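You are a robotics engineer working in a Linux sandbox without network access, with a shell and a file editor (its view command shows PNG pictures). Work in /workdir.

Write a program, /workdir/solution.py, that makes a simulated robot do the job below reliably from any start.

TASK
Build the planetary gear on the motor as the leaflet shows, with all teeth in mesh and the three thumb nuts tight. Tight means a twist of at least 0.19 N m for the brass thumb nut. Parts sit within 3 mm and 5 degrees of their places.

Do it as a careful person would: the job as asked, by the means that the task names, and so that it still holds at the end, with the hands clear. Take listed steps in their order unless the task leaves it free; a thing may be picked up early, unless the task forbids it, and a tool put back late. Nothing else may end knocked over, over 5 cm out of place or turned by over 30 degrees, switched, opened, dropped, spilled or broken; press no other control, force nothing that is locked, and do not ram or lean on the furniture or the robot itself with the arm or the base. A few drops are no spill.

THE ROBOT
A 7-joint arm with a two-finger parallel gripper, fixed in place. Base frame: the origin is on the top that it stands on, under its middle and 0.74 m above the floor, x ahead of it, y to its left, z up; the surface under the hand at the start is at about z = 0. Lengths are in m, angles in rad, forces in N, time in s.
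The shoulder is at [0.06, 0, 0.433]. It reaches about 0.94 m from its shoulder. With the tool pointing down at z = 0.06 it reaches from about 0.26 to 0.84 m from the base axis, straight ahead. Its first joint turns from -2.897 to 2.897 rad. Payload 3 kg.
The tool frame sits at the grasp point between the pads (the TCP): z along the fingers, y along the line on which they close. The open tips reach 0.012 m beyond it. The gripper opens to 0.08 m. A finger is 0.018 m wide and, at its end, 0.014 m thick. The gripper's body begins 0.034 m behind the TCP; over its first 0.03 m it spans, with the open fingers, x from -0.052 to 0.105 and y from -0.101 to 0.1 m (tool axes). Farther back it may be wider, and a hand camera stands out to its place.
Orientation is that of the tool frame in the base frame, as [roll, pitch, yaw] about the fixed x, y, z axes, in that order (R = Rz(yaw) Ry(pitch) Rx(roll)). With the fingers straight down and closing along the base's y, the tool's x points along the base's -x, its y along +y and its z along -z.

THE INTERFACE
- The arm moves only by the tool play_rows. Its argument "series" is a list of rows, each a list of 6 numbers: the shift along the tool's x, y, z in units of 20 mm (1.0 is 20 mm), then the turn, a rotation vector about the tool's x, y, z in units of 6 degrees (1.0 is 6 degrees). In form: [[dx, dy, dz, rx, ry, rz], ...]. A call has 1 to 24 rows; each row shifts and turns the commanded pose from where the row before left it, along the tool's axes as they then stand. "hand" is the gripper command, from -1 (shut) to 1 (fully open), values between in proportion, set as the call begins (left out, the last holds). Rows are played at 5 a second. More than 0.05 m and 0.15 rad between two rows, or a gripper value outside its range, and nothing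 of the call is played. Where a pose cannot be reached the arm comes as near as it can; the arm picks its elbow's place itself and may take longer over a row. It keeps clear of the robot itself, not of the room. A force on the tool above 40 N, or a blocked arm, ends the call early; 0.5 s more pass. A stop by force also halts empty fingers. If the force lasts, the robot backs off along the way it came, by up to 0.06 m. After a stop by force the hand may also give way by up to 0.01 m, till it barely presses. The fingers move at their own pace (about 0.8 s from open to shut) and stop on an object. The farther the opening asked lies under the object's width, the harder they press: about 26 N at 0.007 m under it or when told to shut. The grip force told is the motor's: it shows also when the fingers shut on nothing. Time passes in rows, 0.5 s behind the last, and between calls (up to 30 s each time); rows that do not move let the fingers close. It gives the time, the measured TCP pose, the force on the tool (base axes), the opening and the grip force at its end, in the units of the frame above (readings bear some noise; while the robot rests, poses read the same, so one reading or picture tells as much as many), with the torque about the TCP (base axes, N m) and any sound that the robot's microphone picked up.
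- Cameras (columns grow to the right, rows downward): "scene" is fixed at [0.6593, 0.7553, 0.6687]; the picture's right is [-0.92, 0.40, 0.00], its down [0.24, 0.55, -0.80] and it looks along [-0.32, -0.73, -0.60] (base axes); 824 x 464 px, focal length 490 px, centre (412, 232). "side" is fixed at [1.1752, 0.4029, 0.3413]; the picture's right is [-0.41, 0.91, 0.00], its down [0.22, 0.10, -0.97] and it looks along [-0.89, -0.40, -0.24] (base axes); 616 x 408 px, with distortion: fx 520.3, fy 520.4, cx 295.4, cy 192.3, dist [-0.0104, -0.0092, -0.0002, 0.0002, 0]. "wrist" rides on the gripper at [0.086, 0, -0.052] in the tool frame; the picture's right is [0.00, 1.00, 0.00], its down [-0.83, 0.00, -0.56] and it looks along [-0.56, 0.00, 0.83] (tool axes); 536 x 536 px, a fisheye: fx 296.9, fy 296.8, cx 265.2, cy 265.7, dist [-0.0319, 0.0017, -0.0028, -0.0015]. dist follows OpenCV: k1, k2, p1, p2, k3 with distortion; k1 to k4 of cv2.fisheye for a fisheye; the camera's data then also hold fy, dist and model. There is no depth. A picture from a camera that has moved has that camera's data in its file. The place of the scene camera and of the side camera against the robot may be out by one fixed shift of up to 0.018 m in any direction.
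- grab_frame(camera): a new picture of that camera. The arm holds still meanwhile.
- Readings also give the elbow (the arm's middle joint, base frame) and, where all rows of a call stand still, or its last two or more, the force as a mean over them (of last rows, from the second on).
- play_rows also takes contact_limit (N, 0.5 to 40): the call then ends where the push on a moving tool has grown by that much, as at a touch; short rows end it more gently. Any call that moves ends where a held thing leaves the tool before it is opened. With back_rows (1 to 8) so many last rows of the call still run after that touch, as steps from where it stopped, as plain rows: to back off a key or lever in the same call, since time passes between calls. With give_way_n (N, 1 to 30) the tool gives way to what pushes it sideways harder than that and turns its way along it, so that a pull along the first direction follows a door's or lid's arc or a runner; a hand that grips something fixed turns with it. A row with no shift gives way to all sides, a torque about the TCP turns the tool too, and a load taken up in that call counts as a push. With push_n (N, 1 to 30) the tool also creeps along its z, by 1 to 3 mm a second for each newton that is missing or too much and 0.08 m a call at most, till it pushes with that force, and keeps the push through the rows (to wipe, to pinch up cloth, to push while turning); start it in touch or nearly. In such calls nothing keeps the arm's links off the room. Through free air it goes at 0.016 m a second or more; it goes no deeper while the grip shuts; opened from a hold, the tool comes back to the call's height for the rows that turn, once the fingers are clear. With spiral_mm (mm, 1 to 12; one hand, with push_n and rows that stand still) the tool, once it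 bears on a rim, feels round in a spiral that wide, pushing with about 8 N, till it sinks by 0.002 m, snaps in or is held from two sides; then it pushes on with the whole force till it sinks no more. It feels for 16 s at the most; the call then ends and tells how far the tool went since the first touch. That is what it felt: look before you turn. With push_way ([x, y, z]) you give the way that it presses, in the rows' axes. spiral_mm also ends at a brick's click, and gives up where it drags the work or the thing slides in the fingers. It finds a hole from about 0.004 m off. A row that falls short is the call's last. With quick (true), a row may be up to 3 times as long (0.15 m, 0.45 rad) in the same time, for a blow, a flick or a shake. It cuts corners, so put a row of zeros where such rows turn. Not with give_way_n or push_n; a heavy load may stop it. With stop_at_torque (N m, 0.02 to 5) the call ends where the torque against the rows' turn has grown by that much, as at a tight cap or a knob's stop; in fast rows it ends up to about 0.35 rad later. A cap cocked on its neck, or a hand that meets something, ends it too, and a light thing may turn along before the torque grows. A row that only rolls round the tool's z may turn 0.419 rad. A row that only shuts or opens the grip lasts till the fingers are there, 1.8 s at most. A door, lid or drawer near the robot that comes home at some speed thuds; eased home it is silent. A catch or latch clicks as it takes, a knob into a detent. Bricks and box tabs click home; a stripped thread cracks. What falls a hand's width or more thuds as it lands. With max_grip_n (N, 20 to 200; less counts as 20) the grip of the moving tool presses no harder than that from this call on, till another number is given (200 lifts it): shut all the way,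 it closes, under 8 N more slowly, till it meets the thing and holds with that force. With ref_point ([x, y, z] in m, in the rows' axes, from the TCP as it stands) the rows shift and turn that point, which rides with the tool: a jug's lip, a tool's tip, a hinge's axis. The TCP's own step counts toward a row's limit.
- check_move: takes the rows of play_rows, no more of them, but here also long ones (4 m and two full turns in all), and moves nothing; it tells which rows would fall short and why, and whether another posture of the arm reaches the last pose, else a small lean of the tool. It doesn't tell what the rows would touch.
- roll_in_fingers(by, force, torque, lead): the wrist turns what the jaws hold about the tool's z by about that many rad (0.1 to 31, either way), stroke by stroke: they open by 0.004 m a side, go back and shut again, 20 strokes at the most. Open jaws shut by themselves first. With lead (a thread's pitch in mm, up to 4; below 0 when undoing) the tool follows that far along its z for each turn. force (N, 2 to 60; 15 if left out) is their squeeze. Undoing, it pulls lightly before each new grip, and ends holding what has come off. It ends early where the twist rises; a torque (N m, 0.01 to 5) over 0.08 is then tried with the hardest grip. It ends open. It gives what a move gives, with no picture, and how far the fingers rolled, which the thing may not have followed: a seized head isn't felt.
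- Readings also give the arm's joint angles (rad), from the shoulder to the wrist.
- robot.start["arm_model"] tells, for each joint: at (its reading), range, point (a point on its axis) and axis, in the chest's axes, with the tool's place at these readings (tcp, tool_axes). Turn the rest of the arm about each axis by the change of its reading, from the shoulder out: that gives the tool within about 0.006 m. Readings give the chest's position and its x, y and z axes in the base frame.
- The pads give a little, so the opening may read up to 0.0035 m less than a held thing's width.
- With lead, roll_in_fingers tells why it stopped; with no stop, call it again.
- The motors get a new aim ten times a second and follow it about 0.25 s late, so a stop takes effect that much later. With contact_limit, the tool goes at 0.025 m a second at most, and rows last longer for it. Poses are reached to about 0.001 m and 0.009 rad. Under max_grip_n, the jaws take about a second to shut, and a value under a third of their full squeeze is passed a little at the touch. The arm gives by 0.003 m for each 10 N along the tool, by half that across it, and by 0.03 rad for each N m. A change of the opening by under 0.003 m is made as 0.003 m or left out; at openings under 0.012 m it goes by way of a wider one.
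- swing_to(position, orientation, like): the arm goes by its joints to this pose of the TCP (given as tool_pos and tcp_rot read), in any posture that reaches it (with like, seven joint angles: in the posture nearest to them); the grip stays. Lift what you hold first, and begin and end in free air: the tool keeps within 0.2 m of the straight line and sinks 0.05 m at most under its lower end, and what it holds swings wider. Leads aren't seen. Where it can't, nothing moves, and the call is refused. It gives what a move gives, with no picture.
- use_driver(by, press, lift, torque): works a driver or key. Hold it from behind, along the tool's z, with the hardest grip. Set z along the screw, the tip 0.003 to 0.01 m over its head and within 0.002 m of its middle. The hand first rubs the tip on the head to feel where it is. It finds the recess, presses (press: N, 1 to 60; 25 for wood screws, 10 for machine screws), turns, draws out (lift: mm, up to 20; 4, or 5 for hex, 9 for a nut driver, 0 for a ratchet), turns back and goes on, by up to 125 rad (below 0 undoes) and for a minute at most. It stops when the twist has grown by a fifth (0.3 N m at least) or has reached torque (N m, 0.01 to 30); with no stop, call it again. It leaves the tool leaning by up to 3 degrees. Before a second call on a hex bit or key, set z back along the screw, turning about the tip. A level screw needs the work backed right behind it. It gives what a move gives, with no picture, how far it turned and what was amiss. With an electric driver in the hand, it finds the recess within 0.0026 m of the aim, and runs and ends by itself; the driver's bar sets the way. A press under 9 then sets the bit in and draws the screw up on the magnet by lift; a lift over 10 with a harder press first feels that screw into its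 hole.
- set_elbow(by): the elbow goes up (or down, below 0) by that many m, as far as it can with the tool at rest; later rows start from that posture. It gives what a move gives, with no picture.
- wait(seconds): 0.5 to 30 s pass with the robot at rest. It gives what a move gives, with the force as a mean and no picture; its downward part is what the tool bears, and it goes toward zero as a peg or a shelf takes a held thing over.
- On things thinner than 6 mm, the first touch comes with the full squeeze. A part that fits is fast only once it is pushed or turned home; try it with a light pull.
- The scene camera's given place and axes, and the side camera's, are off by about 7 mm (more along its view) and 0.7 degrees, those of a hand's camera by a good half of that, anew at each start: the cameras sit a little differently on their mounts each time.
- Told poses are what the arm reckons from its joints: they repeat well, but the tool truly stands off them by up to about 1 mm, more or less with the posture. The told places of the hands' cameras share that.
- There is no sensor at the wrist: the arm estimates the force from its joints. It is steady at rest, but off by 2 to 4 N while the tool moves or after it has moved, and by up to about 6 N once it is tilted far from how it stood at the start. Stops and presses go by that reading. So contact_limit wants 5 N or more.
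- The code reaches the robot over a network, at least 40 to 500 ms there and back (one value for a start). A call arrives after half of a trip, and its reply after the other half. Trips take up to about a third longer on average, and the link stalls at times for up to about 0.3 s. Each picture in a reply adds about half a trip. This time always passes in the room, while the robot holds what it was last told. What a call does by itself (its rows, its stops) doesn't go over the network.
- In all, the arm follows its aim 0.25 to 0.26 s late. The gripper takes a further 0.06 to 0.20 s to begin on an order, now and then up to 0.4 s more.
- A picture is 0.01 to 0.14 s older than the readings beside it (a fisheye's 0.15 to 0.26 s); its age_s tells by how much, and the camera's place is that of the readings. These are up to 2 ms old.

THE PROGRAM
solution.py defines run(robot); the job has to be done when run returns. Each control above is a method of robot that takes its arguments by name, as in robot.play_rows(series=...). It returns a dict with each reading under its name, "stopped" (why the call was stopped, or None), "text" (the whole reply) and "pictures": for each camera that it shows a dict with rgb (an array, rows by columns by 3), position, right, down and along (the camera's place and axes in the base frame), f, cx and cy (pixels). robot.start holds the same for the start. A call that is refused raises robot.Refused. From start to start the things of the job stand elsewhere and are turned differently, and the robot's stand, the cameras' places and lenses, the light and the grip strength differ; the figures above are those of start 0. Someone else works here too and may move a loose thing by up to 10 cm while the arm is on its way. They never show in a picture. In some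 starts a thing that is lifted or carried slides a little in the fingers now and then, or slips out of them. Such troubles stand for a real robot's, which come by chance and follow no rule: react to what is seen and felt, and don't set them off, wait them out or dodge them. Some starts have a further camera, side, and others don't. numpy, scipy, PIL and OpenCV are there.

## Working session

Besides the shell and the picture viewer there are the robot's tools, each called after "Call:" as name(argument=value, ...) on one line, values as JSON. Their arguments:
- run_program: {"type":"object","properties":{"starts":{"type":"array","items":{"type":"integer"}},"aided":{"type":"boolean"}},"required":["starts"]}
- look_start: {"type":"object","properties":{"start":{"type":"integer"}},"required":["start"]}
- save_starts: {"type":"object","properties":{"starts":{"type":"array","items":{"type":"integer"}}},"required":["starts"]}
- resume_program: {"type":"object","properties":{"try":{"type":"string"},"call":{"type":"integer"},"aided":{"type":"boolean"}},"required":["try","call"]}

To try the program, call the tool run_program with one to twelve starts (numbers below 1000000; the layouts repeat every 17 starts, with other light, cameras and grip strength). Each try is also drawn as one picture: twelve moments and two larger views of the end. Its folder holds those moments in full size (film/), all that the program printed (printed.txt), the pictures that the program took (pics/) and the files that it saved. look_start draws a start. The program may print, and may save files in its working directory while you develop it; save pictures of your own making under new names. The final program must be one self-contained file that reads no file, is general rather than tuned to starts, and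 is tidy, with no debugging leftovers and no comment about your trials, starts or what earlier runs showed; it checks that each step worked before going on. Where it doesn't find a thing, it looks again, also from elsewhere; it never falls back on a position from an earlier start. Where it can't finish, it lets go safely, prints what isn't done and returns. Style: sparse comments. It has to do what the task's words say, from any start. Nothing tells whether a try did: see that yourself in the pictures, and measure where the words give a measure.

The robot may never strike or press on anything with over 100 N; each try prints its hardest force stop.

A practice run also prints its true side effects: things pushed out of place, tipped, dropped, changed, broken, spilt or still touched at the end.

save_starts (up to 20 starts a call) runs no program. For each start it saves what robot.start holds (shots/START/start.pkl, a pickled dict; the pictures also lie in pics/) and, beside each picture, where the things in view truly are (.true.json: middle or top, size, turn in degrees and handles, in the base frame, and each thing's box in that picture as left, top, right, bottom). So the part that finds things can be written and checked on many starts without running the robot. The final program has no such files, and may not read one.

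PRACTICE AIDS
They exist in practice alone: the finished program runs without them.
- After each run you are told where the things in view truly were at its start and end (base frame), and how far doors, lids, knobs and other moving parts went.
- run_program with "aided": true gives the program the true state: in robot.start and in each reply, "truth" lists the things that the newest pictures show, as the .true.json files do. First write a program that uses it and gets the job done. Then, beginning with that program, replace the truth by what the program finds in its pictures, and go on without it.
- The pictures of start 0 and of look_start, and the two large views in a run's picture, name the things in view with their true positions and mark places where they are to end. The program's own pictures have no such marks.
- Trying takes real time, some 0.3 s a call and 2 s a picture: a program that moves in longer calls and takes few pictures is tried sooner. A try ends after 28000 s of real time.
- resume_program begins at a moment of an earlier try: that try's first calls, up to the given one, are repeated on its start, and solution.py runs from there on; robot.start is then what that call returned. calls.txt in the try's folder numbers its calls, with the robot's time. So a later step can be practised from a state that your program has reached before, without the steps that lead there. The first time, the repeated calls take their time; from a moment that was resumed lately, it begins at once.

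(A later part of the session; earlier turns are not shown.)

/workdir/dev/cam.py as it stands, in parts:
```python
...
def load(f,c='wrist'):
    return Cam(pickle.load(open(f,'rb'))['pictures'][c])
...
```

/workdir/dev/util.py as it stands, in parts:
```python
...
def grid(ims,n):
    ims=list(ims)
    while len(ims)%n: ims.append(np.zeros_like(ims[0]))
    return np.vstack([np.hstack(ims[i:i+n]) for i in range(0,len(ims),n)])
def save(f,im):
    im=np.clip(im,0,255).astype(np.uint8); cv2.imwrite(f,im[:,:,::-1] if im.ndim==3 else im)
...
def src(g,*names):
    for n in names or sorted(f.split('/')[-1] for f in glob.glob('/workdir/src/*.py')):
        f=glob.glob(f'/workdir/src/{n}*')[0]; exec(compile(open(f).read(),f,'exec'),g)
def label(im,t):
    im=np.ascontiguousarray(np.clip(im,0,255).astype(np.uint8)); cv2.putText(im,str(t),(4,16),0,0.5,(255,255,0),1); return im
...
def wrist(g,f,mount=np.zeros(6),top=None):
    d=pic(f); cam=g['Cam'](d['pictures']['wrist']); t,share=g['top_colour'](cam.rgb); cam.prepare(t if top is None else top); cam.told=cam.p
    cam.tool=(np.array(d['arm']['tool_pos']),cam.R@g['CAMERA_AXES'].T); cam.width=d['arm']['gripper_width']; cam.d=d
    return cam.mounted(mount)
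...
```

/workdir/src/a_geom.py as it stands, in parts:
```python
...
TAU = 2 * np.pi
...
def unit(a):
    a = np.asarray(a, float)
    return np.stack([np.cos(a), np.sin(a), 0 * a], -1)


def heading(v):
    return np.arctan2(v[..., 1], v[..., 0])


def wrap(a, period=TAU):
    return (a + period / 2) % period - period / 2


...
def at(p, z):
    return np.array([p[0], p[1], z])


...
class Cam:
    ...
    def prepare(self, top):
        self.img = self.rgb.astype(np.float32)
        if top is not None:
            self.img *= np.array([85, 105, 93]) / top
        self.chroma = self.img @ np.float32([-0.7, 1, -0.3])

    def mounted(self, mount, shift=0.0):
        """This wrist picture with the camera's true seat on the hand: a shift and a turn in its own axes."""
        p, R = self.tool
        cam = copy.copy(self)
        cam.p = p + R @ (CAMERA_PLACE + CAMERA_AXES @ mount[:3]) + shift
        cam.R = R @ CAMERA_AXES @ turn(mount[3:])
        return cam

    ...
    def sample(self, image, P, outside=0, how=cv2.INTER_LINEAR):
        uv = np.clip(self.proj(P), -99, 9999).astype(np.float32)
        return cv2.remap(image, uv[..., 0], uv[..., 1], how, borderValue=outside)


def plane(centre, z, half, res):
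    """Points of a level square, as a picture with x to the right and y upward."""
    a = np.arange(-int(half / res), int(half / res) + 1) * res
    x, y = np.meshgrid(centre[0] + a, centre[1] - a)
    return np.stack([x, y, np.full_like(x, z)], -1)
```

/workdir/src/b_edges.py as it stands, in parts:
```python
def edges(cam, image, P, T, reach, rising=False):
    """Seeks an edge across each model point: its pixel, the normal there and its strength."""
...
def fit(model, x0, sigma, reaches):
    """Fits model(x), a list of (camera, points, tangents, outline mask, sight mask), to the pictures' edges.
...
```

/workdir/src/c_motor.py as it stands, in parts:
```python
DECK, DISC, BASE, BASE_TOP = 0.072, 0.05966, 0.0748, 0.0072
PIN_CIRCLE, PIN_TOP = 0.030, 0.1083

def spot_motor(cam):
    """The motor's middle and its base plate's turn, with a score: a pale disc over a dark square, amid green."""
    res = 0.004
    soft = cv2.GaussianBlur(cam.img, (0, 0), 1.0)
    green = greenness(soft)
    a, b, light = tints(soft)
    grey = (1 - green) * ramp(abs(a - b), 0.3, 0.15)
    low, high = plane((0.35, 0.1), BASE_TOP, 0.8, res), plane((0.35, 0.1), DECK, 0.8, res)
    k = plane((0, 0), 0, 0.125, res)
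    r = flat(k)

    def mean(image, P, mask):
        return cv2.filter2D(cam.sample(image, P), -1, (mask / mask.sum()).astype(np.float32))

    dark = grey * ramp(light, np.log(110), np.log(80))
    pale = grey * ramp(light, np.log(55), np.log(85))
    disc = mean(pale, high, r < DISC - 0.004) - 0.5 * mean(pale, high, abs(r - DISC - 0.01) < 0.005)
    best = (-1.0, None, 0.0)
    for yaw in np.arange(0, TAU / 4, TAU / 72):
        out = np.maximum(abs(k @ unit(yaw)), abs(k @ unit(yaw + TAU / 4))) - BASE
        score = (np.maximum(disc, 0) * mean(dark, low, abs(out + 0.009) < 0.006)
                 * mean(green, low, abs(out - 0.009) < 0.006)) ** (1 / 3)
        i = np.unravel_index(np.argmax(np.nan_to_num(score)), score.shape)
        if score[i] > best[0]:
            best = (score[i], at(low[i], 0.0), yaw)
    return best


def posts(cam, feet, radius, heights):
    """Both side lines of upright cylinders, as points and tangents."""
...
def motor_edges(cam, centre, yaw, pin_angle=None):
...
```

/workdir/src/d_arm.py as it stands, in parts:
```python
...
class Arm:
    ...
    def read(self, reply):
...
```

Call:
run_program(starts=[0,1,3,7,8,9,12,14])

```text
start 0: the program ran to its end; ended at 60 s after 37 calls; force stops 0; side effects: none; picture: runs/009_start0/film.png
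truly, at the start (base frame, m): sun gear middle [0.316, -0.211, 0.009], turned 52.0 degrees; ring gear middle [0.435, 0.219, 0.009], turned 69.0 degrees; retainer middle [0.554, 0.32, 0.005], turned 36.0 degrees; brass bush middle [0.462, -0.101, 0.01], turned 77.0 degrees; planet gear middle [0.504, 0.095, 0.009], turned -175.0 degrees; brass bush middle [0.346, -0.138, 0.01], turned 117.0 degrees; planet gear middle [0.023, -0.267, 0.009], turned 117.0 degrees; brass bush middle [0.235, -0.106, 0.01], turned -149.0 degrees; planet gear middle [0.17, 0.067, 0.009], turned -121.0 degrees; brass thumb nut middle [0.403, -0.137, 0.007], turned -133.0 degrees; brass thumb nut middle [0.197, -0.169, 0.007], turned -7.0 degrees; brass thumb nut middle [0.234, -0.307, 0.007], turned -136.0 degrees; leaflet middle [0.637, -0.213, 0.133], turned -131.0 degrees
truly, at the end (base frame, m): sun gear middle [0.316, -0.211, 0.009], turned 52.0 degrees; ring gear middle [0.435, 0.219, 0.009], turned 69.0 degrees; retainer middle [0.554, 0.32, 0.005], turned 36.0 degrees; brass bush middle [0.462, -0.101, 0.01], turned 77.0 degrees; planet gear middle [0.504, 0.095, 0.009], turned -175.0 degrees; brass bush middle [0.346, -0.138, 0.01], turned 117.0 degrees; planet gear middle [0.023, -0.267, 0.009], turned 117.0 degrees; brass bush middle [0.235, -0.106, 0.01], turned -149.0 degrees; planet gear middle [0.17, 0.067, 0.009], turned -121.0 degrees; brass thumb nut middle [0.403, -0.137, 0.007], turned -133.0 degrees; brass thumb nut middle [0.197, -0.169, 0.007], turned -7.0 degrees; brass thumb nut middle [0.234, -0.307, 0.007], turned -136.0 degrees; leaflet middle [0.637, -0.213, 0.133], turned -131.0 degrees
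solution.py:245: RuntimeWarning: invalid value encountered in power
  score = (np.maximum(disc, 0) * mean(dark, low, abs(out + 0.009) < 0.006)

start 1: the program ran to its end; ended at 57 s after 37 calls; force stops 0; side effects: none; picture: runs/009_start1/film.png
truly, at the start (base frame, m): sun gear middle [0.748, 0.392, 0.009], turned 7.0 degrees; ring gear middle [0.31, 0.089, 0.009], turned -25.0 degrees; retainer middle [0.249, -0.084, 0.005], turned -167.0 degrees; brass bush middle [0.582, 0.241, 0.01], turned 60.0 degrees; planet gear middle [0.412, 0.634, 0.009], turned 154.0 degrees; brass bush middle [0.185, 0.239, 0.01], turned 71.0 degrees; planet gear middle [0.547, 0.311, 0.009], turned 75.0 degrees; brass bush middle [0.199, 0.364, 0.01], turned -77.0 degrees; planet gear middle [0.499, 0.548, 0.009], turned -56.0 degrees; brass thumb nut middle [0.483, 0.409, 0.007], turned -17.0 degrees; brass thumb nut middle [0.42, 0.527, 0.007], turned -12.0 degrees; brass thumb nut middle [0.446, 0.349, 0.007], turned 133.0 degrees
truly, at the end (base frame, m): sun gear middle [0.748, 0.392, 0.009], turned 7.0 degrees; ring gear middle [0.31, 0.089, 0.009], turned -25.0 degrees; retainer middle [0.249, -0.084, 0.005], turned -167.0 degrees; brass bush middle [0.582, 0.241, 0.01], turned 60.0 degrees; planet gear middle [0.412, 0.634, 0.009], turned 154.0 degrees; brass bush middle [0.185, 0.239, 0.01], turned 71.0 degrees; planet gear middle [0.547, 0.311, 0.009], turned 75.0 degrees; brass bush middle [0.199, 0.364, 0.01], turned -77.0 degrees; planet gear middle [0.499, 0.548, 0.009], turned -56.0 degrees; brass thumb nut middle [0.483, 0.409, 0.007], turned -17.0 degrees; brass thumb nut middle [0.42, 0.527, 0.007], turned -12.0 degrees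; brass thumb nut middle [0.446, 0.349, 0.007], turned 133.0 degrees; leaflet middle [0.101, 0.458, 0.133], turned 47.0 degrees
solution.py:245: RuntimeWarning: invalid value encountered in power
  score = (np.maximum(disc, 0) * mean(dark, low, abs(out + 0.009) < 0.006)

start 3: the program ran to its end; ended at 54 s after 37 calls; force stops 0; side effects: none; picture: runs/009_start3/film.png
truly, at the start (base frame, m): sun gear middle [0.256, 0.565, 0.009], turned 99.0 degrees; ring gear middle [0.095, 0.267, 0.009], turned 41.0 degrees; retainer middle [0.217, 0.097, 0.005], turned -168.0 degrees; brass bush middle [0.378, 0.701, 0.01], turned -178.0 degrees; planet gear middle [0.259, 0.781, 0.009], turned -148.0 degrees; brass bush middle [0.468, 0.559, 0.01], turned -22.0 degrees; planet gear middle [0.432, 0.72, 0.009], turned -160.0 degrees; brass bush middle [0.318, 0.365, 0.01], turned -115.0 degrees; planet gear middle [0.551, 0.637, 0.009], turned 88.0 degrees; brass thumb nut middle [0.352, 0.653, 0.007], turned 56.0 degrees; brass thumb nut middle [0.553, 0.416, 0.007], turned 160.0 degrees; brass thumb nut middle [0.46, 0.493, 0.007], turned -36.0 degrees; leaflet middle [-0.083, 0.561, 0.133], turned 49.0 degrees
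truly, at the end (base frame, m): sun gear middle [0.256, 0.565, 0.009], turned 99.0 degrees; ring gear middle [0.095, 0.267, 0.009], turned 41.0 degrees; retainer middle [0.217, 0.097, 0.005], turned -168.0 degrees; brass bush middle [0.378, 0.701, 0.01], turned -178.0 degrees; planet gear middle [0.259, 0.781, 0.009], turned -148.0 degrees; brass bush middle [0.468, 0.559, 0.01], turned -22.0 degrees; planet gear middle [0.432, 0.72, 0.009], turned -160.0 degrees; brass bush middle [0.318, 0.365, 0.01], turned -115.0 degrees; planet gear middle [0.551, 0.637, 0.009], turned 88.0 degrees; brass thumb nut middle [0.352, 0.653, 0.007], turned 56.0 degrees; brass thumb nut middle [0.553, 0.416, 0.007], turned 160.0 degrees; brass thumb nut middle [0.46, 0.493, 0.007], turned -36.0 degrees; leaflet middle [-0.083, 0.561, 0.133], turned 49.0 degrees
solution.py:245: RuntimeWarning: invalid value encountered in power
  score = (np.maximum(disc, 0) * mean(dark, low, abs(out + 0.009) < 0.006)

start 7: the program ran to its end; ended at 52 s after 37 calls; force stops 0; side effects: none; picture: runs/009_start7/film.png
truly, at the start (base frame, m): sun gear middle [0.577, 0.257, 0.009], turned 167.0 degrees; ring gear middle [0.503, 0.164, 0.009], turned -42.0 degrees; retainer middle [0.278, 0.019, 0.005], turned 84.0 degrees; brass bush middle [0.492, 0.389, 0.01], turned 72.0 degrees; planet gear middle [0.26, 0.276, 0.009], turned -37.0 degrees; brass bush middle [0.57, 0.37, 0.01], turned 176.0 degrees; planet gear middle [0.447, 0.455, 0.009], turned -88.0 degrees; brass bush middle [0.612, 0.579, 0.01], turned 48.0 degrees; planet gear middle [0.715, 0.431, 0.009], turned 66.0 degrees; brass thumb nut middle [0.535, 0.439, 0.007], turned -48.0 degrees; brass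 thumb nut middle [0.639, 0.413, 0.007], turned -5.0 degrees; brass thumb nut middle [0.705, 0.506, 0.007], turned 100.0 degrees; leaflet middle [0.169, 0.433, 0.133], turned 45.0 degrees
truly, at the end (base frame, m): sun gear middle [0.577, 0.257, 0.009], turned 167.0 degrees; ring gear middle [0.503, 0.164, 0.009], turned -42.0 degrees; retainer middle [0.278, 0.019, 0.005], turned 84.0 degrees; brass bush middle [0.492, 0.389, 0.01], turned 72.0 degrees; planet gear middle [0.26, 0.276, 0.009], turned -37.0 degrees; brass bush middle [0.57, 0.37, 0.01], turned 176.0 degrees; planet gear middle [0.447, 0.455, 0.009], turned -88.0 degrees; brass bush middle [0.612, 0.579, 0.01], turned 48.0 degrees; planet gear middle [0.715, 0.431, 0.009], turned 66.0 degrees; brass thumb nut middle [0.535, 0.439, 0.007], turned -48.0 degrees; brass thumb nut middle [0.639, 0.413, 0.007], turned -5.0 degrees; brass thumb nut middle [0.705, 0.506, 0.007], turned 100.0 degrees; leaflet middle [0.169, 0.433, 0.133], turned 45.0 degrees
solution.py:245: RuntimeWarning: invalid value encountered in power
  score = (np.maximum(disc, 0) * mean(dark, low, abs(out + 0.009) < 0.006)

start 8: the program ran to its end; ended at 54 s after 37 calls; force stops 0; side effects: none; picture: runs/009_start8/film.png
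truly, at the start (base frame, m): sun gear middle [0.353, 0.282, 0.009], turned 151.0 degrees; ring gear middle [0.31, 0.564, 0.009], turned -159.0 degrees; retainer middle [0.581, 0.54, 0.005], turned 40.0 degrees; brass bush middle [0.489, 0.339, 0.01], turned 134.0 degrees; planet gear middle [0.189, 0.132, 0.009], turned 17.0 degrees; brass bush middle [0.343, 0.344, 0.01], turned 34.0 degrees; planet gear middle [0.042, 0.471, 0.009], turned 157.0 degrees; brass bush middle [0.193, 0.483, 0.01], turned -92.0 degrees; planet gear middle [0.252, 0.303, 0.009], turned -62.0 degrees; brass thumb nut middle [0.567, 0.373, 0.007], turned 44.0 degrees; brass thumb nut middle [0.391, 0.199, 0.007], turned 54.0 degrees; brass thumb nut middle [0.506, 0.382, 0.007], turned 120.0 degrees
truly, at the end (base frame, m): sun gear middle [0.353, 0.282, 0.009], turned 151.0 degrees; ring gear middle [0.31, 0.564, 0.009], turned -159.0 degrees; retainer middle [0.581, 0.54, 0.005], turned 40.0 degrees; brass bush middle [0.489, 0.339, 0.01], turned 134.0 degrees; planet gear middle [0.189, 0.132, 0.009], turned 17.0 degrees; brass bush middle [0.343, 0.344, 0.01], turned 34.0 degrees; planet gear middle [0.042, 0.471, 0.009], turned 157.0 degrees; brass bush middle [0.193, 0.483, 0.01], turned -92.0 degrees; planet gear middle [0.252, 0.303, 0.009], turned -62.0 degrees; brass thumb nut middle [0.567, 0.373, 0.007], turned 44.0 degrees; brass thumb nut middle [0.391, 0.199, 0.007], turned 54.0 degrees; brass thumb nut middle [0.506, 0.382, 0.007], turned 120.0 degrees; leaflet middle [0.718, 0.305, 0.133], turned -144.0 degrees
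solution.py:245: RuntimeWarning: invalid value encountered in power
  score = (np.maximum(disc, 0) * mean(dark, low, abs(out + 0.009) < 0.006)

start 9: the program ran to its end; ended at 60 s after 37 calls; force stops 0; side effects: none; picture: runs/009_start9/film.png
truly, at the start (base frame, m): sun gear middle [0.689, 0.002, 0.009], turned 167.0 degrees; ring gear middle [0.307, 0.119, 0.009], turned 62.0 degrees; retainer middle [0.146, -0.24, 0.005], turned -152.0 degrees; brass bush middle [0.816, 0.011, 0.01], turned 141.0 degrees; planet gear middle [0.508, -0.18, 0.009], turned -49.0 degrees; brass bush middle [0.789, -0.106, 0.01], turned 172.0 degrees; planet gear middle [0.582, 0.087, 0.009], turned 50.0 degrees; brass bush middle [0.777, -0.047, 0.01], turned -97.0 degrees; planet gear middle [0.635, -0.093, 0.009], turned 129.0 degrees; brass thumb nut middle [0.758, 0.145, 0.007], turned -111.0 degrees; brass thumb nut middle [0.572, -0.012, 0.007], turned -70.0 degrees; brass thumb nut middle [0.486, 0.126, 0.007], turned 147.0 degrees; leaflet middle [0.38, 0.312, 0.133], turned -2.0 degrees
truly, at the end (base frame, m): sun gear middle [0.689, 0.002, 0.009], turned 167.0 degrees; ring gear middle [0.307, 0.119, 0.009], turned 62.0 degrees; retainer middle [0.146, -0.24, 0.005], turned -152.0 degrees; brass bush middle [0.816, 0.011, 0.01], turned 141.0 degrees; planet gear middle [0.508, -0.18, 0.009], turned -49.0 degrees; brass bush middle [0.789, -0.106, 0.01], turned 172.0 degrees; planet gear middle [0.582, 0.087, 0.009], turned 50.0 degrees; brass bush middle [0.777, -0.047, 0.01], turned -97.0 degrees; planet gear middle [0.635, -0.093, 0.009], turned 129.0 degrees; brass thumb nut middle [0.758, 0.145, 0.007], turned -111.0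 degrees; brass thumb nut middle [0.572, -0.012, 0.007], turned -70.0 degrees; brass thumb nut middle [0.486, 0.126, 0.007], turned 147.0 degrees; leaflet middle [0.38, 0.312, 0.133], turned -2.0 degrees
solution.py:245: RuntimeWarning: invalid value encountered in power
  score = (np.maximum(disc, 0) * mean(dark, low, abs(out + 0.009) < 0.006)

start 12: the program ran to its end; ended at 54 s after 37 calls; force stops 0; side effects: none; picture: runs/009_start12/film.png
truly, at the start (base frame, m): sun gear middle [0.157, 0.572, 0.009], turned -158.0 degrees; ring gear middle [0.389, 0.44, 0.009], turned -69.0 degrees; retainer middle [0.307, 0.214, 0.005], turned 162.0 degrees; brass bush middle [0.217, 0.594, 0.01], turned 38.0 degrees; planet gear middle [0.34, 0.747, 0.009], turned 169.0 degrees; brass bush middle [0.054, 0.483, 0.01], turned 142.0 degrees; planet gear middle [0.027, 0.576, 0.009], turned -12.0 degrees; brass bush middle [0.083, 0.598, 0.01], turned 148.0 degrees; planet gear middle [0.083, 0.775, 0.009], turned 43.0 degrees; brass thumb nut middle [0.366, 0.566, 0.007], turned 76.0 degrees; brass thumb nut middle [0.189, 0.705, 0.007], turned 109.0 degrees; brass thumb nut middle [0.175, 0.758, 0.007], turned 11.0 degrees
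truly, at the end (base frame, m): sun gear middle [0.157, 0.572, 0.009], turned -158.0 degrees; ring gear middle [0.389, 0.44, 0.009], turned -69.0 degrees; retainer middle [0.307, 0.214, 0.005], turned 162.0 degrees; brass bush middle [0.217, 0.594, 0.01], turned 38.0 degrees; planet gear middle [0.34, 0.747, 0.009], turned 169.0 degrees; brass bush middle [0.054, 0.483, 0.01], turned 142.0 degrees; planet gear middle [0.027, 0.576, 0.009], turned -12.0 degrees; brass bush middle [0.083, 0.598, 0.01], turned 148.0 degrees; planet gear middle [0.083, 0.775, 0.009], turned 43.0 degrees; brass thumb nut middle [0.366, 0.566, 0.007], turned 76.0 degrees; brass thumb nut middle [0.189, 0.705, 0.007], turned 109.0 degrees; brass thumb nut middle [0.175, 0.758, 0.007], turned 11.0 degrees; leaflet middle [-0.14, 0.442, 0.133], turned 87.0 degrees
solution.py:245: RuntimeWarning: invalid value encountered in power
  score = (np.maximum(disc, 0) * mean(dark, low, abs(out + 0.009) < 0.006)

start 14: the program ran to its end; ended at 53 s after 37 calls; force stops 0; side effects: none; picture: runs/009_start14/film.png
truly, at the start (base frame, m): sun gear middle [0.593, 0.005, 0.009], turned -73.0 degrees; ring gear middle [0.18, -0.314, 0.009], turned -56.0 degrees; retainer middle [0.284, -0.154, 0.005], turned 84.0 degrees; brass bush middle [0.549, -0.262, 0.01], turned -122.0 degrees; planet gear middle [0.595, -0.1, 0.009], turned 142.0 degrees; brass bush middle [0.668, -0.196, 0.01], turned -80.0 degrees; planet gear middle [0.354, -0.294, 0.009], turned -41.0 degrees; brass bush middle [0.706, -0.007, 0.01], turned 18.0 degrees; planet gear middle [0.688, -0.06, 0.009], turned 126.0 degrees; brass thumb nut middle [0.62, -0.243, 0.007], turned -174.0 degrees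; brass thumb nut middle [0.429, -0.004, 0.007], turned 12.0 degrees; brass thumb nut middle [0.872, -0.149, 0.007], turned -147.0 degrees
truly, at the end (base frame, m): sun gear middle [0.593, 0.005, 0.009], turned -73.0 degrees; ring gear middle [0.18, -0.314, 0.009], turned -56.0 degrees; retainer middle [0.284, -0.154, 0.005], turned 84.0 degrees; brass bush middle [0.549, -0.262, 0.01], turned -122.0 degrees; planet gear middle [0.595, -0.1, 0.009], turned 142.0 degrees; brass bush middle [0.668, -0.196, 0.01], turned -80.0 degrees; planet gear middle [0.354, -0.294, 0.009], turned -41.0 degrees; brass bush middle [0.706, -0.007, 0.01], turned 18.0 degrees; planet gear middle [0.688, -0.06, 0.009], turned 126.0 degrees; brass thumb nut middle [0.62, -0.243, 0.007], turned -174.0 degrees; brass thumb nut middle [0.429, -0.004, 0.007], turned 12.0 degrees; brass thumb nut middle [0.872, -0.149, 0.007], turned -147.0 degrees; leaflet middle [0.472, 0.151, 0.133], turned -2.0 degrees
solution.py:245: RuntimeWarning: invalid value encountered in power
  score = (np.maximum(disc, 0) * mean(dark, low, abs(out + 0.009) < 0.006)
```

```bash
cd /workdir; ls runs; cat runs/008*/log.txt
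```

```text
002_start1
003_start0
004_start0
005_start0
006_start0
007_start0
009_start0
009_start1
009_start12
009_start14
009_start3
009_start7
009_start8
009_start9cat: 'runs/008*/log.txt': No such file or directory
```

```bash
cd /workdir; head -20 runs/009_start3/log.txt | cut -c1-220; cd dev; cat >> util.py <<'E'
def rundir(n):
    n=str(n); a,_,b=n.partition('_'); return glob.glob(f'/workdir/runs/{int(a):03d}_start{b or "*"}')[0]
def pics(n,who=''): return [f for f in sorted(glob.glob(rundir(n)+'/p0*.pkl')) if who in pickle.load(open(f,'rb'))['who']]
E
cat > t.py <<'E'
from util import *
src(globals())
ims=[]
for s in (3,7,12):
    for f in pics(f'9_{s}')[:4]: ims.append(label(cv2.resize(np.clip(wrist(globals(),f).img*1.3,0,255),None,fx=.75,fy=.75,interpolation=cv2.INTER_AREA),s))
save('a.png',grid(ims,4))
for s in (0,3,7):
    for f in pics(f'9_{s}'):
        c=wrist(globals(),f); print(s,((c.told-c.p)*1000).round(2),np.degrees(heading(c.tool[1][:,0])).round(),c.tool[0])
E
python3 t.py
```

```text
   # scene 0.7931401476995765 [0.218 0.404 0.   ] 0.7853981633974483
1 t5.8 play_  n8 {} p[218.5, 403.5, 350.2] r[3.14, 0.0, -3.141] F[-0.9, 0.6, 0.6] T[-0.22, -0.06, 0.03] w0.08 g0.1  
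   # q [ 1.1982 -0.2272 -0.      2.5519 -0.0001  0.817   0.0001]
2 t8.3 swing visit>swing n0 {} p[218.0, 403.8, 350.4] r[-3.141, 0.002, -1.939] F[-1.3, 0.1, -0.5] T[-0.04, -0.27, 0.16] w0.08 g0.1  
3 t9.1 play_ visit n1 {} p[217.9, 403.7, 350.3] r[3.142, 0.0, -1.941] F[-1.64, -0.21, -0.81] T[0.0, -0.29, 0.13] w0.08 g0.1  
4 PIC visit>look
   # q [ 1.1981 -0.2271 -0.      2.5518 -0.0001  0.817   1.5708]
5 t12.3 swing visit>swing n0 {} p[217.9, 403.8, 350.0] r[3.138, 0.002, 2.766] F[0.2, 0.0, 0.2] T[-0.08, -0.15, 0.03] w0.08 g0.0  
6 t13.1 play_ visit n1 {} p[218.0, 403.7, 349.9] r[3.138, 0.002, 2.768] F[0.21, 0.03, 0.24] T[-0.09, -0.13, 0.02] w0.08 g0.1  
7 PIC visit>look
   # q [ 1.1981 -0.2273 -0.      2.552  -0.0001  0.817  -1.5708]
8 t18.3 swing visit>swing n0 {} p[218.0, 403.9, 350.3] r[3.14, 0.0, -0.371] F[0.8, -0.3, 1.8] T[-0.01, 0.04, -0.02] w0.08 g0.1  
9 t19.1 play_ visit n1 {} p[218.1, 403.9, 350.3] r[3.14, 0.0, -0.373] F[0.73, -0.34, 1.82] T[0.0, 0.04, -0.02] w0.08 g0.1  
10 PIC visit>look
   # q [ 1.1981 -0.2272 -0.      2.5519 -0.0001  0.817  -3.1417]
11 t22.2 swing visit>swing n0 {} p[218.1, 404.0, 350.0] r[-3.142, -0.002, 1.197] F[0.8, 0.4, 0.1] T[-0.13, -0.01, 0.13] w0.08 g0.1  
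12 t23.0 play_ visit n1 {} p[218.1, 404.1, 350.0] r[-3.142, -0.002, 1.195] F[0.86, 0.42, 0.1] T[-0.12, -0.02, 0.13] w0.08 g0.1  
13 PIC visit>look
   # wrist 0.7366595507238927 [0.23 0.4  0.  ] 0.7853981633974483
   # q [ 1.169   0.148  -0.      2.6162 -0.0001  0.3775 -3.1707]
0 [-0.92 -1.06 -0.24] -180.0 [0.3939 0.0003 0.3505]
0 [-1.09 -1.11 -0.05] 90.0 [0.3939 0.0003 0.35  ]
0 [-0.99 -0.93 -0.31] -90.0 [0.3939 0.0005 0.3501]
0 [-0.75 -1.19 -0.35] -0.0 [0.3939 0.0004 0.3499]
0 [-0.55 -1.18 -0.05] -0.0 [0.4023 0.0199 0.1998]
0 [-0.55 -0.98 -0.15] -0.0 [0.4022 0.02   0.1403]
0 [-0.94 -1.14 -0.13] -90.0 [0.402  0.0203 0.1401]
0 [-0.71 -0.99 -0.18] -180.0 [0.4019 0.0199 0.1398]
0 [-0.8  -1.07 -0.02] 90.0 [0.402  0.0199 0.1397]
0 [-0.71 -1.13  0.11] 135.0 [ 0.4376 -0.0157  0.1397]
0 [-0.92 -1.04 -0.04] -135.0 [0.4377 0.0549 0.1398]
0 [-0.89 -0.91 -0.16] -45.0 [0.3878 0.034  0.1398]
3 [ 0.69 -0.71 -0.31] -111.0 [0.2179 0.4037 0.3503]
3 [ 0.57 -0.54 -0.15] 159.0 [0.218  0.4037 0.3499]
3 [ 0.58 -0.34 -0.16] -22.0 [0.2181 0.4039 0.3503]
3 [ 0.29 -0.53 -0.46] 68.0 [0.2181 0.4041 0.35  ]
3 [ 0.26 -0.62 -0.06] 68.0 [0.2301 0.4002 0.1997]
3 [ 0.45 -0.7  -0.17] 68.0 [0.2303 0.4    0.1403]
3 [ 0.44 -0.48 -0.14] -21.0 [0.2298 0.3999 0.1398]
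3 [ 0.44 -0.73 -0.3 ] -111.0 [0.2301 0.4001 0.1399]
3 [ 0.17 -0.81 -0.31] 159.0 [0.2301 0.4002 0.1396]
3 [ 0.47 -1.09 -0.32] -156.0 [0.2759 0.4201 0.14  ]
3 [ 0.89 -0.7  -0.26] -67.0 [0.2094 0.446  0.1397]
3 [ 0.65 -0.27  0.01] 23.0 [0.2117 0.392  0.1399]
7 [-0.15 -1.22 -0.48] -138.0 [0.3904 0.2961 0.35  ]
7 [-0.46 -1.09 -0.27] 132.0 [0.3902 0.2959 0.3498]
7 [-0.35 -1.56 -0.32] -48.0 [0.3902 0.2963 0.3496]
7 [-0.03 -1.36 -0.25] 42.0 [0.3902 0.2965 0.3499]
7 [ 0.11 -1.05 -0.27] 42.0 [0.402  0.2959 0.2002]
7 [-0.16 -1.39  0.03] 42.0 [0.4019 0.2964 0.1399]
7 [-0.49 -1.41 -0.11] -48.0 [0.4019 0.2963 0.1398]
7 [-0.44 -1.31  0.31] -138.0 [0.4022 0.296  0.1397]
7 [-0.27 -1.16  0.02] 132.0 [0.4023 0.296  0.1395]
7 [-0.1  -1.17 -0.03] 177.0 [0.4519 0.2934 0.1401]
7 [-0.83 -1.47 -0.11] -93.0 [0.4051 0.3461 0.1401]
7 [-0.04 -1.22 -0.  ] -3.0 [0.3817 0.2969 0.1397]
```

View /workdir/dev/a.png

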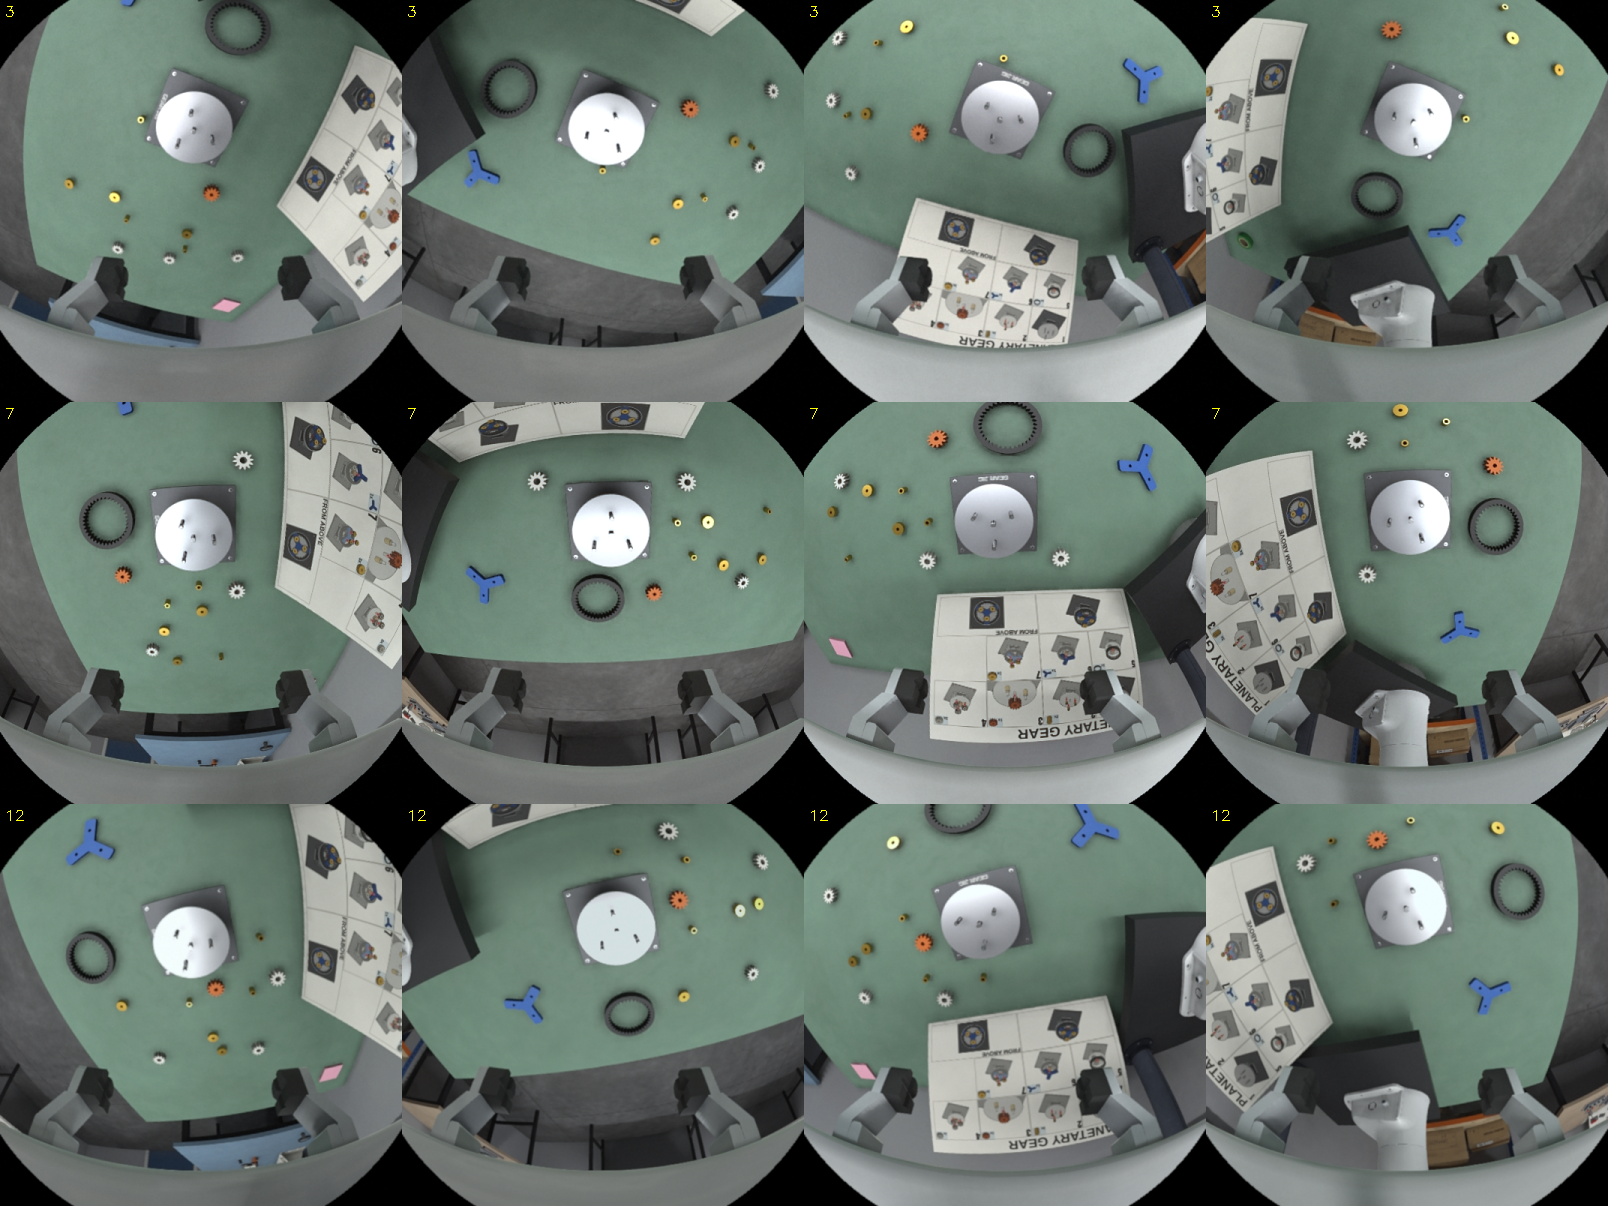

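```bash
cd /workdir; python3 - <<'E'
s=open('/workdir/src/a_geom.py').read()
old=s[s.index("        self.img = self.rgb.astype(np.float32)\n"):s.index("        self.chroma")]
s=s.replace(old,'''        gain = np.ones(3) if top is None else np.array([85, 105, 93]) / top
        self.img = np.minimum(self.rgb * gain, 255 * gain.min()).astype(np.float32)
''')
open('/workdir/src/a_geom.py','w').write(s)
s=open('/workdir/src/c_motor.py').read()
s=s.replace('''def spot_motor(cam):''','''def spot_motor(cam, around=(0.3, 0.1), half=0.8):''')
s=s.replace('''    low, high = plane((0.35, 0.1), BASE_TOP, 0.8, res), plane((0.35, 0.1), DECK, 0.8, res)''','''    low, high = plane(around, BASE_TOP, half, res), plane(around, DECK, half, res)''')
s=s.replace('''        score = (np.maximum(disc, 0) * mean(dark, low, abs(out + 0.009) < 0.006)
                 * mean(green, low, abs(out - 0.009) < 0.006)) ** (1 / 3)
        i = np.unravel_index(np.argmax(np.nan_to_num(score)), score.shape)''','''        score = np.cbrt(disc * mean(dark, low, abs(out + 0.009) < 0.006) * mean(green, low, abs(out - 0.009) < 0.006))
        i = np.unravel_index(np.argmax(score), score.shape)''')
s+='''

def spot_pins(cams, centre):
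    """The direction of a pin: the turn at which the pins' sides lie on the strongest edges."""
    angles = np.arange(0, TAU / 3, TAU / 360)
    score = np.zeros(len(angles))
    for cam in cams:
        grey = cv2.GaussianBlur(np.log(cam.img.mean(2) + 10), (0, 0), 0.8)
        slope = np.minimum(np.hypot(cv2.Sobel(grey, -1, 1, 0), cv2.Sobel(grey, -1, 0, 1)), 0.6)
        for i, a in enumerate(angles):
            P, _ = posts(cam, centre + PIN_CIRCLE * unit(a + np.arange(3) * TAU / 3), 0.0029, np.linspace(0.076, 0.104, 15))
            score[i] += cam.sample(slope, P[None]).mean()
    return angles[np.argmax(score)]


def calibrate(cams, centre, yaw, pin_angle, mount, reaches):
    """Fits the motor's place and the camera's seat on the hand to several wrist pictures."""
    def model(x):
        return [motor_edges(cam.mounted(x[4:10], shift), x[:2], x[2], None if pin_angle is None else x[3])
                for cam, shift in zip(cams, x[10:].reshape(-1, 3))]

    x0 = np.r_[centre[:2], yaw, pin_angle or 0.0, mount, np.zeros(3 * len(cams))]
    sigma = np.r_[0.01, 0.01, 0.1, 0.05, [0.005] * 3, [0.01] * 3, [0.00015] * 3 * len(cams)]
    x, share = fit(model, x0, sigma, reaches)
    calibrate.x = x
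    return at(x, 0.0), x[2], None if pin_angle is None else x[3], x[4:10], share
'''
open('/workdir/src/c_motor.py','w').write(s)
E
cd dev; cat > t.py <<'E'
from util import *
import time
src(globals())
res={}
for s in (0,1,3,7,8,9,12,14):
    t=time.time()
    cams=[wrist(globals(),f) for f in pics(f'9_{s}')]
    if len(sys.argv)>1:
        b=np.mean([c.told-c.p for c in cams],0)
        for c in cams: c.tool=(c.tool[0]+c.told-c.p-b,c.tool[1])
    sp=[spot_motor(c,cams[0].tool[0],0.2) for c in cams[:4]]
    c=np.mean([x[1] for x in sp],0); yaw=np.angle(np.mean([np.exp(4j*x[2]) for x in sp]))/4
    c,yaw,_,h,sh=calibrate(cams[:4],c,yaw,None,np.zeros(6),(8,5,3,2)); print(s,'high',(c*1000).round(1),np.degrees(yaw).round(2),(h*1000).round(2),round(sh,2))
    c,yaw,_,h,sh=calibrate(cams,c,yaw,None,h,(6,3))
    pa=spot_pins([k.mounted(h) for k in cams[4:]],c)
    c,yaw,pa2,h,sh=calibrate(cams,c,yaw,pa,h,(2,1.5)); print(s,'all ',(c*1000).round(1),np.degrees([yaw,pa,pa2,wrap(pa2-yaw,TAU/12)]).round(2),(h*1000).round(2),round(sh,2),'off',(calibrate.x[22:].reshape(-1,3).std(0)*1000).round(2),round(time.time()-t,1))
    res[s]=(c,yaw,pa2,h)
pickle.dump(res,open('cal9.pkl','wb'))
E
python3 t.py 1; python3 t.py
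```

```text
0 high [406.9  17.4   0. ] 44.83 [-0.2  -4.17 -0.47 -0.42  2.06  1.66] 0.7
0 all  [406.7  17.6   0. ] [45.16 75.   75.12 -0.04] [ 0.51 -3.48 -1.18  0.12  2.33 -4.19] 0.76 off [0.09 0.07 0.03] 20.2
1 high [371.3 265.9   0. ] 45.03 [ 4.84 -1.21  7.71 -7.04  6.06  1.95] 0.6
1 all  [371.4 265.8   0. ] [45.13 15.   15.08 -0.04] [ 5.08  0.53  7.18 -3.43  5.95  0.65] 0.78 off [0.09 0.08 0.06] 19.5
3 high [229.7 406.6   0. ] 45.3 [-2.36 -0.28 -5.06 -0.06  0.06  1.01] 0.67
3 all  [229.7 406.6   0. ] [45.08 15.   14.98 -0.1 ] [-1.31  2.04 -4.57  5.72 -3.65  3.59] 0.75 off [0.05 0.04 0.03] 24.0
7 high [407. 300.   0.] 44.27 [ 0.54 -5.31  1.46 -4.73 -1.81 -1.27] 0.64
7 all  [407.4 299.6   0. ] [44.62 14.   14.67  0.05] [-1.49 -4.38 -0.13 -3.98  4.71 -4.73] 0.76 off [0.13 0.08 0.07] 21.1
8 high [406.3 441.8   0. ] 44.76 [-0.29  0.41  0.37 -3.15  4.43  3.55] 0.59
8 all  [406.4 441.5   0. ] [44.95 75.   74.93 -0.02] [ 0.9   0.67 -0.59 -3.58  3.53 -1.24] 0.73 off [0.04 0.06 0.03] 20.6
9 high [400.7 -25.    0. ] -0.25 [ 5.61 -6.24 -1.08 -5.51 -6.87 -7.17] 0.71
9 all  [400.7 -24.5   0. ] [ 0.38 90.   90.34 -0.03] [-2.47 -4.22 -1.89 -2.16 13.3  -6.26] 0.77 off [0.06 0.04 0.05] 18.8
12 high [174.5 451.2   0. ] 0.03 [  8.19  -3.23   3.14 -11.33  -4.29  -5.92] 0.69
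12 all  [175.2 450.7   0. ] [-0.33 59.   59.63 -0.04] [ 3.54 -0.7   4.06 -4.43  3.36  4.96] 0.76 off [0.12 0.05 0.03] 19.8
14 high [ 449.8 -174.7    0. ] -0.43 [-1.2  -1.37  1.86 -3.69 -0.18  0.44] 0.69
14 all  [ 449.8 -174.9    0. ] [-0.09 89.   89.85 -0.06] [-4.94  1.26  2.81  3.21 10.85 -2.11] 0.77 off [0.08 0.06 0.02] 23.6
0 high [407.   17.4   0. ] 44.84 [-0.28 -4.01 -0.36  0.08  2.32  1.64] 0.7
0 all  [406.7  17.6   0. ] [45.23 76.   75.35  0.12] [ 0.48 -3.43 -1.22  0.27  2.89 -5.39] 0.76 off [0.06 0.05 0.03] 27.6
1 high [371.4 265.9   0. ] 45.04 [ 5.   -1.32  7.61 -7.3   6.19  1.95] 0.6
1 all  [371.4 265.8   0. ] [45.1  15.   15.08 -0.02] [ 5.07  0.62  7.24 -3.16  6.27  0.89] 0.77 off [0.06 0.03 0.04] 28.7
3 high [229.6 406.5   0. ] 45.31 [-2.18 -0.23 -4.89  0.18 -0.61  0.57] 0.67
3 all  [229.7 406.7   0. ] [45.45 15.   15.31 -0.14] [-1.93  1.87 -4.66  5.14 -0.44 -1.63] 0.75 off [0.02 0.05 0.03] 27.4
7 high [407. 300.   0.] 44.31 [ 1.29 -5.71  1.47 -5.32 -2.91 -2.62] 0.64
7 all  [407.4 299.6   0. ] [44.43 14.   14.44  0.01] [-1.07 -4.33 -0.25 -3.57  2.7  -1.89] 0.76 off [0.05 0.08 0.07] 29.4
8 high [406.1 441.9   0. ] 44.75 [-0.65  0.15  0.26 -3.58  5.05  4.  ] 0.59
8 all  [406.4 441.5   0. ] [44.86 75.   74.83 -0.03] [ 1.15  0.68 -0.63 -3.3   2.1   0.2 ] 0.73 off [0.06 0.09 0.02] 27.7
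9 high [400.8 -25.    0. ] -0.25 [ 5.7  -6.29 -1.11 -5.68 -6.91 -7.04] 0.7
9 all  [400.6 -24.6   0. ] [ 0.06 90.   90.05 -0.01] [-1.94 -4.43 -2.03 -2.58 10.26 -1.68] 0.78 off [0.06 0.06 0.04] 30.2
12 high [174.6 451.1   0. ] -0.01 [  7.84  -3.48   3.07 -11.94  -3.77  -5.32] 0.68
12 all  [175.2 450.7   0. ] [-0.2  59.   59.75 -0.05] [ 3.16 -0.9   3.89 -4.96  4.95  3.08] 0.76 off [0.08 0.06 0.03] 32.7
14 high [ 449.7 -174.8    0. ] -0.42 [-1.43 -1.55  1.83 -3.93  0.19  0.66] 0.69
14 all  [ 449.8 -174.9    0. ] [ 0.03 90.   90.02 -0.01] [-5.13  1.21  2.69  3.1  11.85 -3.92] 0.77 off [0.06 0.04 0.03] 30.7
```

```bash
cd /workdir; python3 - <<'E'
s=open('/workdir/src/c_motor.py').read()
old=s[s.index("    def model(x):\n        return [motor_edges(cam.mounted(x[4:10]"):]
new='''    def model(x):
        return [motor_edges(cam.mounted(x[4:]), x[:2], x[2], None if pin_angle is None else x[3]) for cam in cams]

    sigma = np.r_[0.01, 0.01, 0.1, 0.05, [0.005] * 3, [0.01] * 3]
    x, share = fit(model, np.r_[centre[:2], yaw, pin_angle or 0.0, mount], sigma, reaches)
    return at(x, 0.0), x[2], None if pin_angle is None else x[3], x[4:], share
'''
open('/workdir/src/c_motor.py','w').write(s.replace(old,new))
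E
cd dev; cat > t.py <<'E'
from util import *
src(globals())
res=pickle.load(open('cal9.pkl','rb')); ims=[]
for s,(c,yaw,pa,h) in res.items():
    for f in pics(f'9_{s}')[4:]:
        cam=wrist(globals(),f,h); im=cam.sample(cam.img,plane(c,0.0885,0.009,0.0001),how=cv2.INTER_CUBIC)
        im=(im-im.min())/(im.max()-im.min())*255
        im=label(im,s)
        for k in range(3):
            u=unit(pa+k*TAU/3)[:2]*[1,-1]; cv2.line(im,tuple(np.int32(90+u*70)),tuple(np.int32(90+u*90)),(255,0,0))
        ims.append(im)
save('a.png',grid(ims,8))
E
python3 t.py
```

```text
(no output)
```

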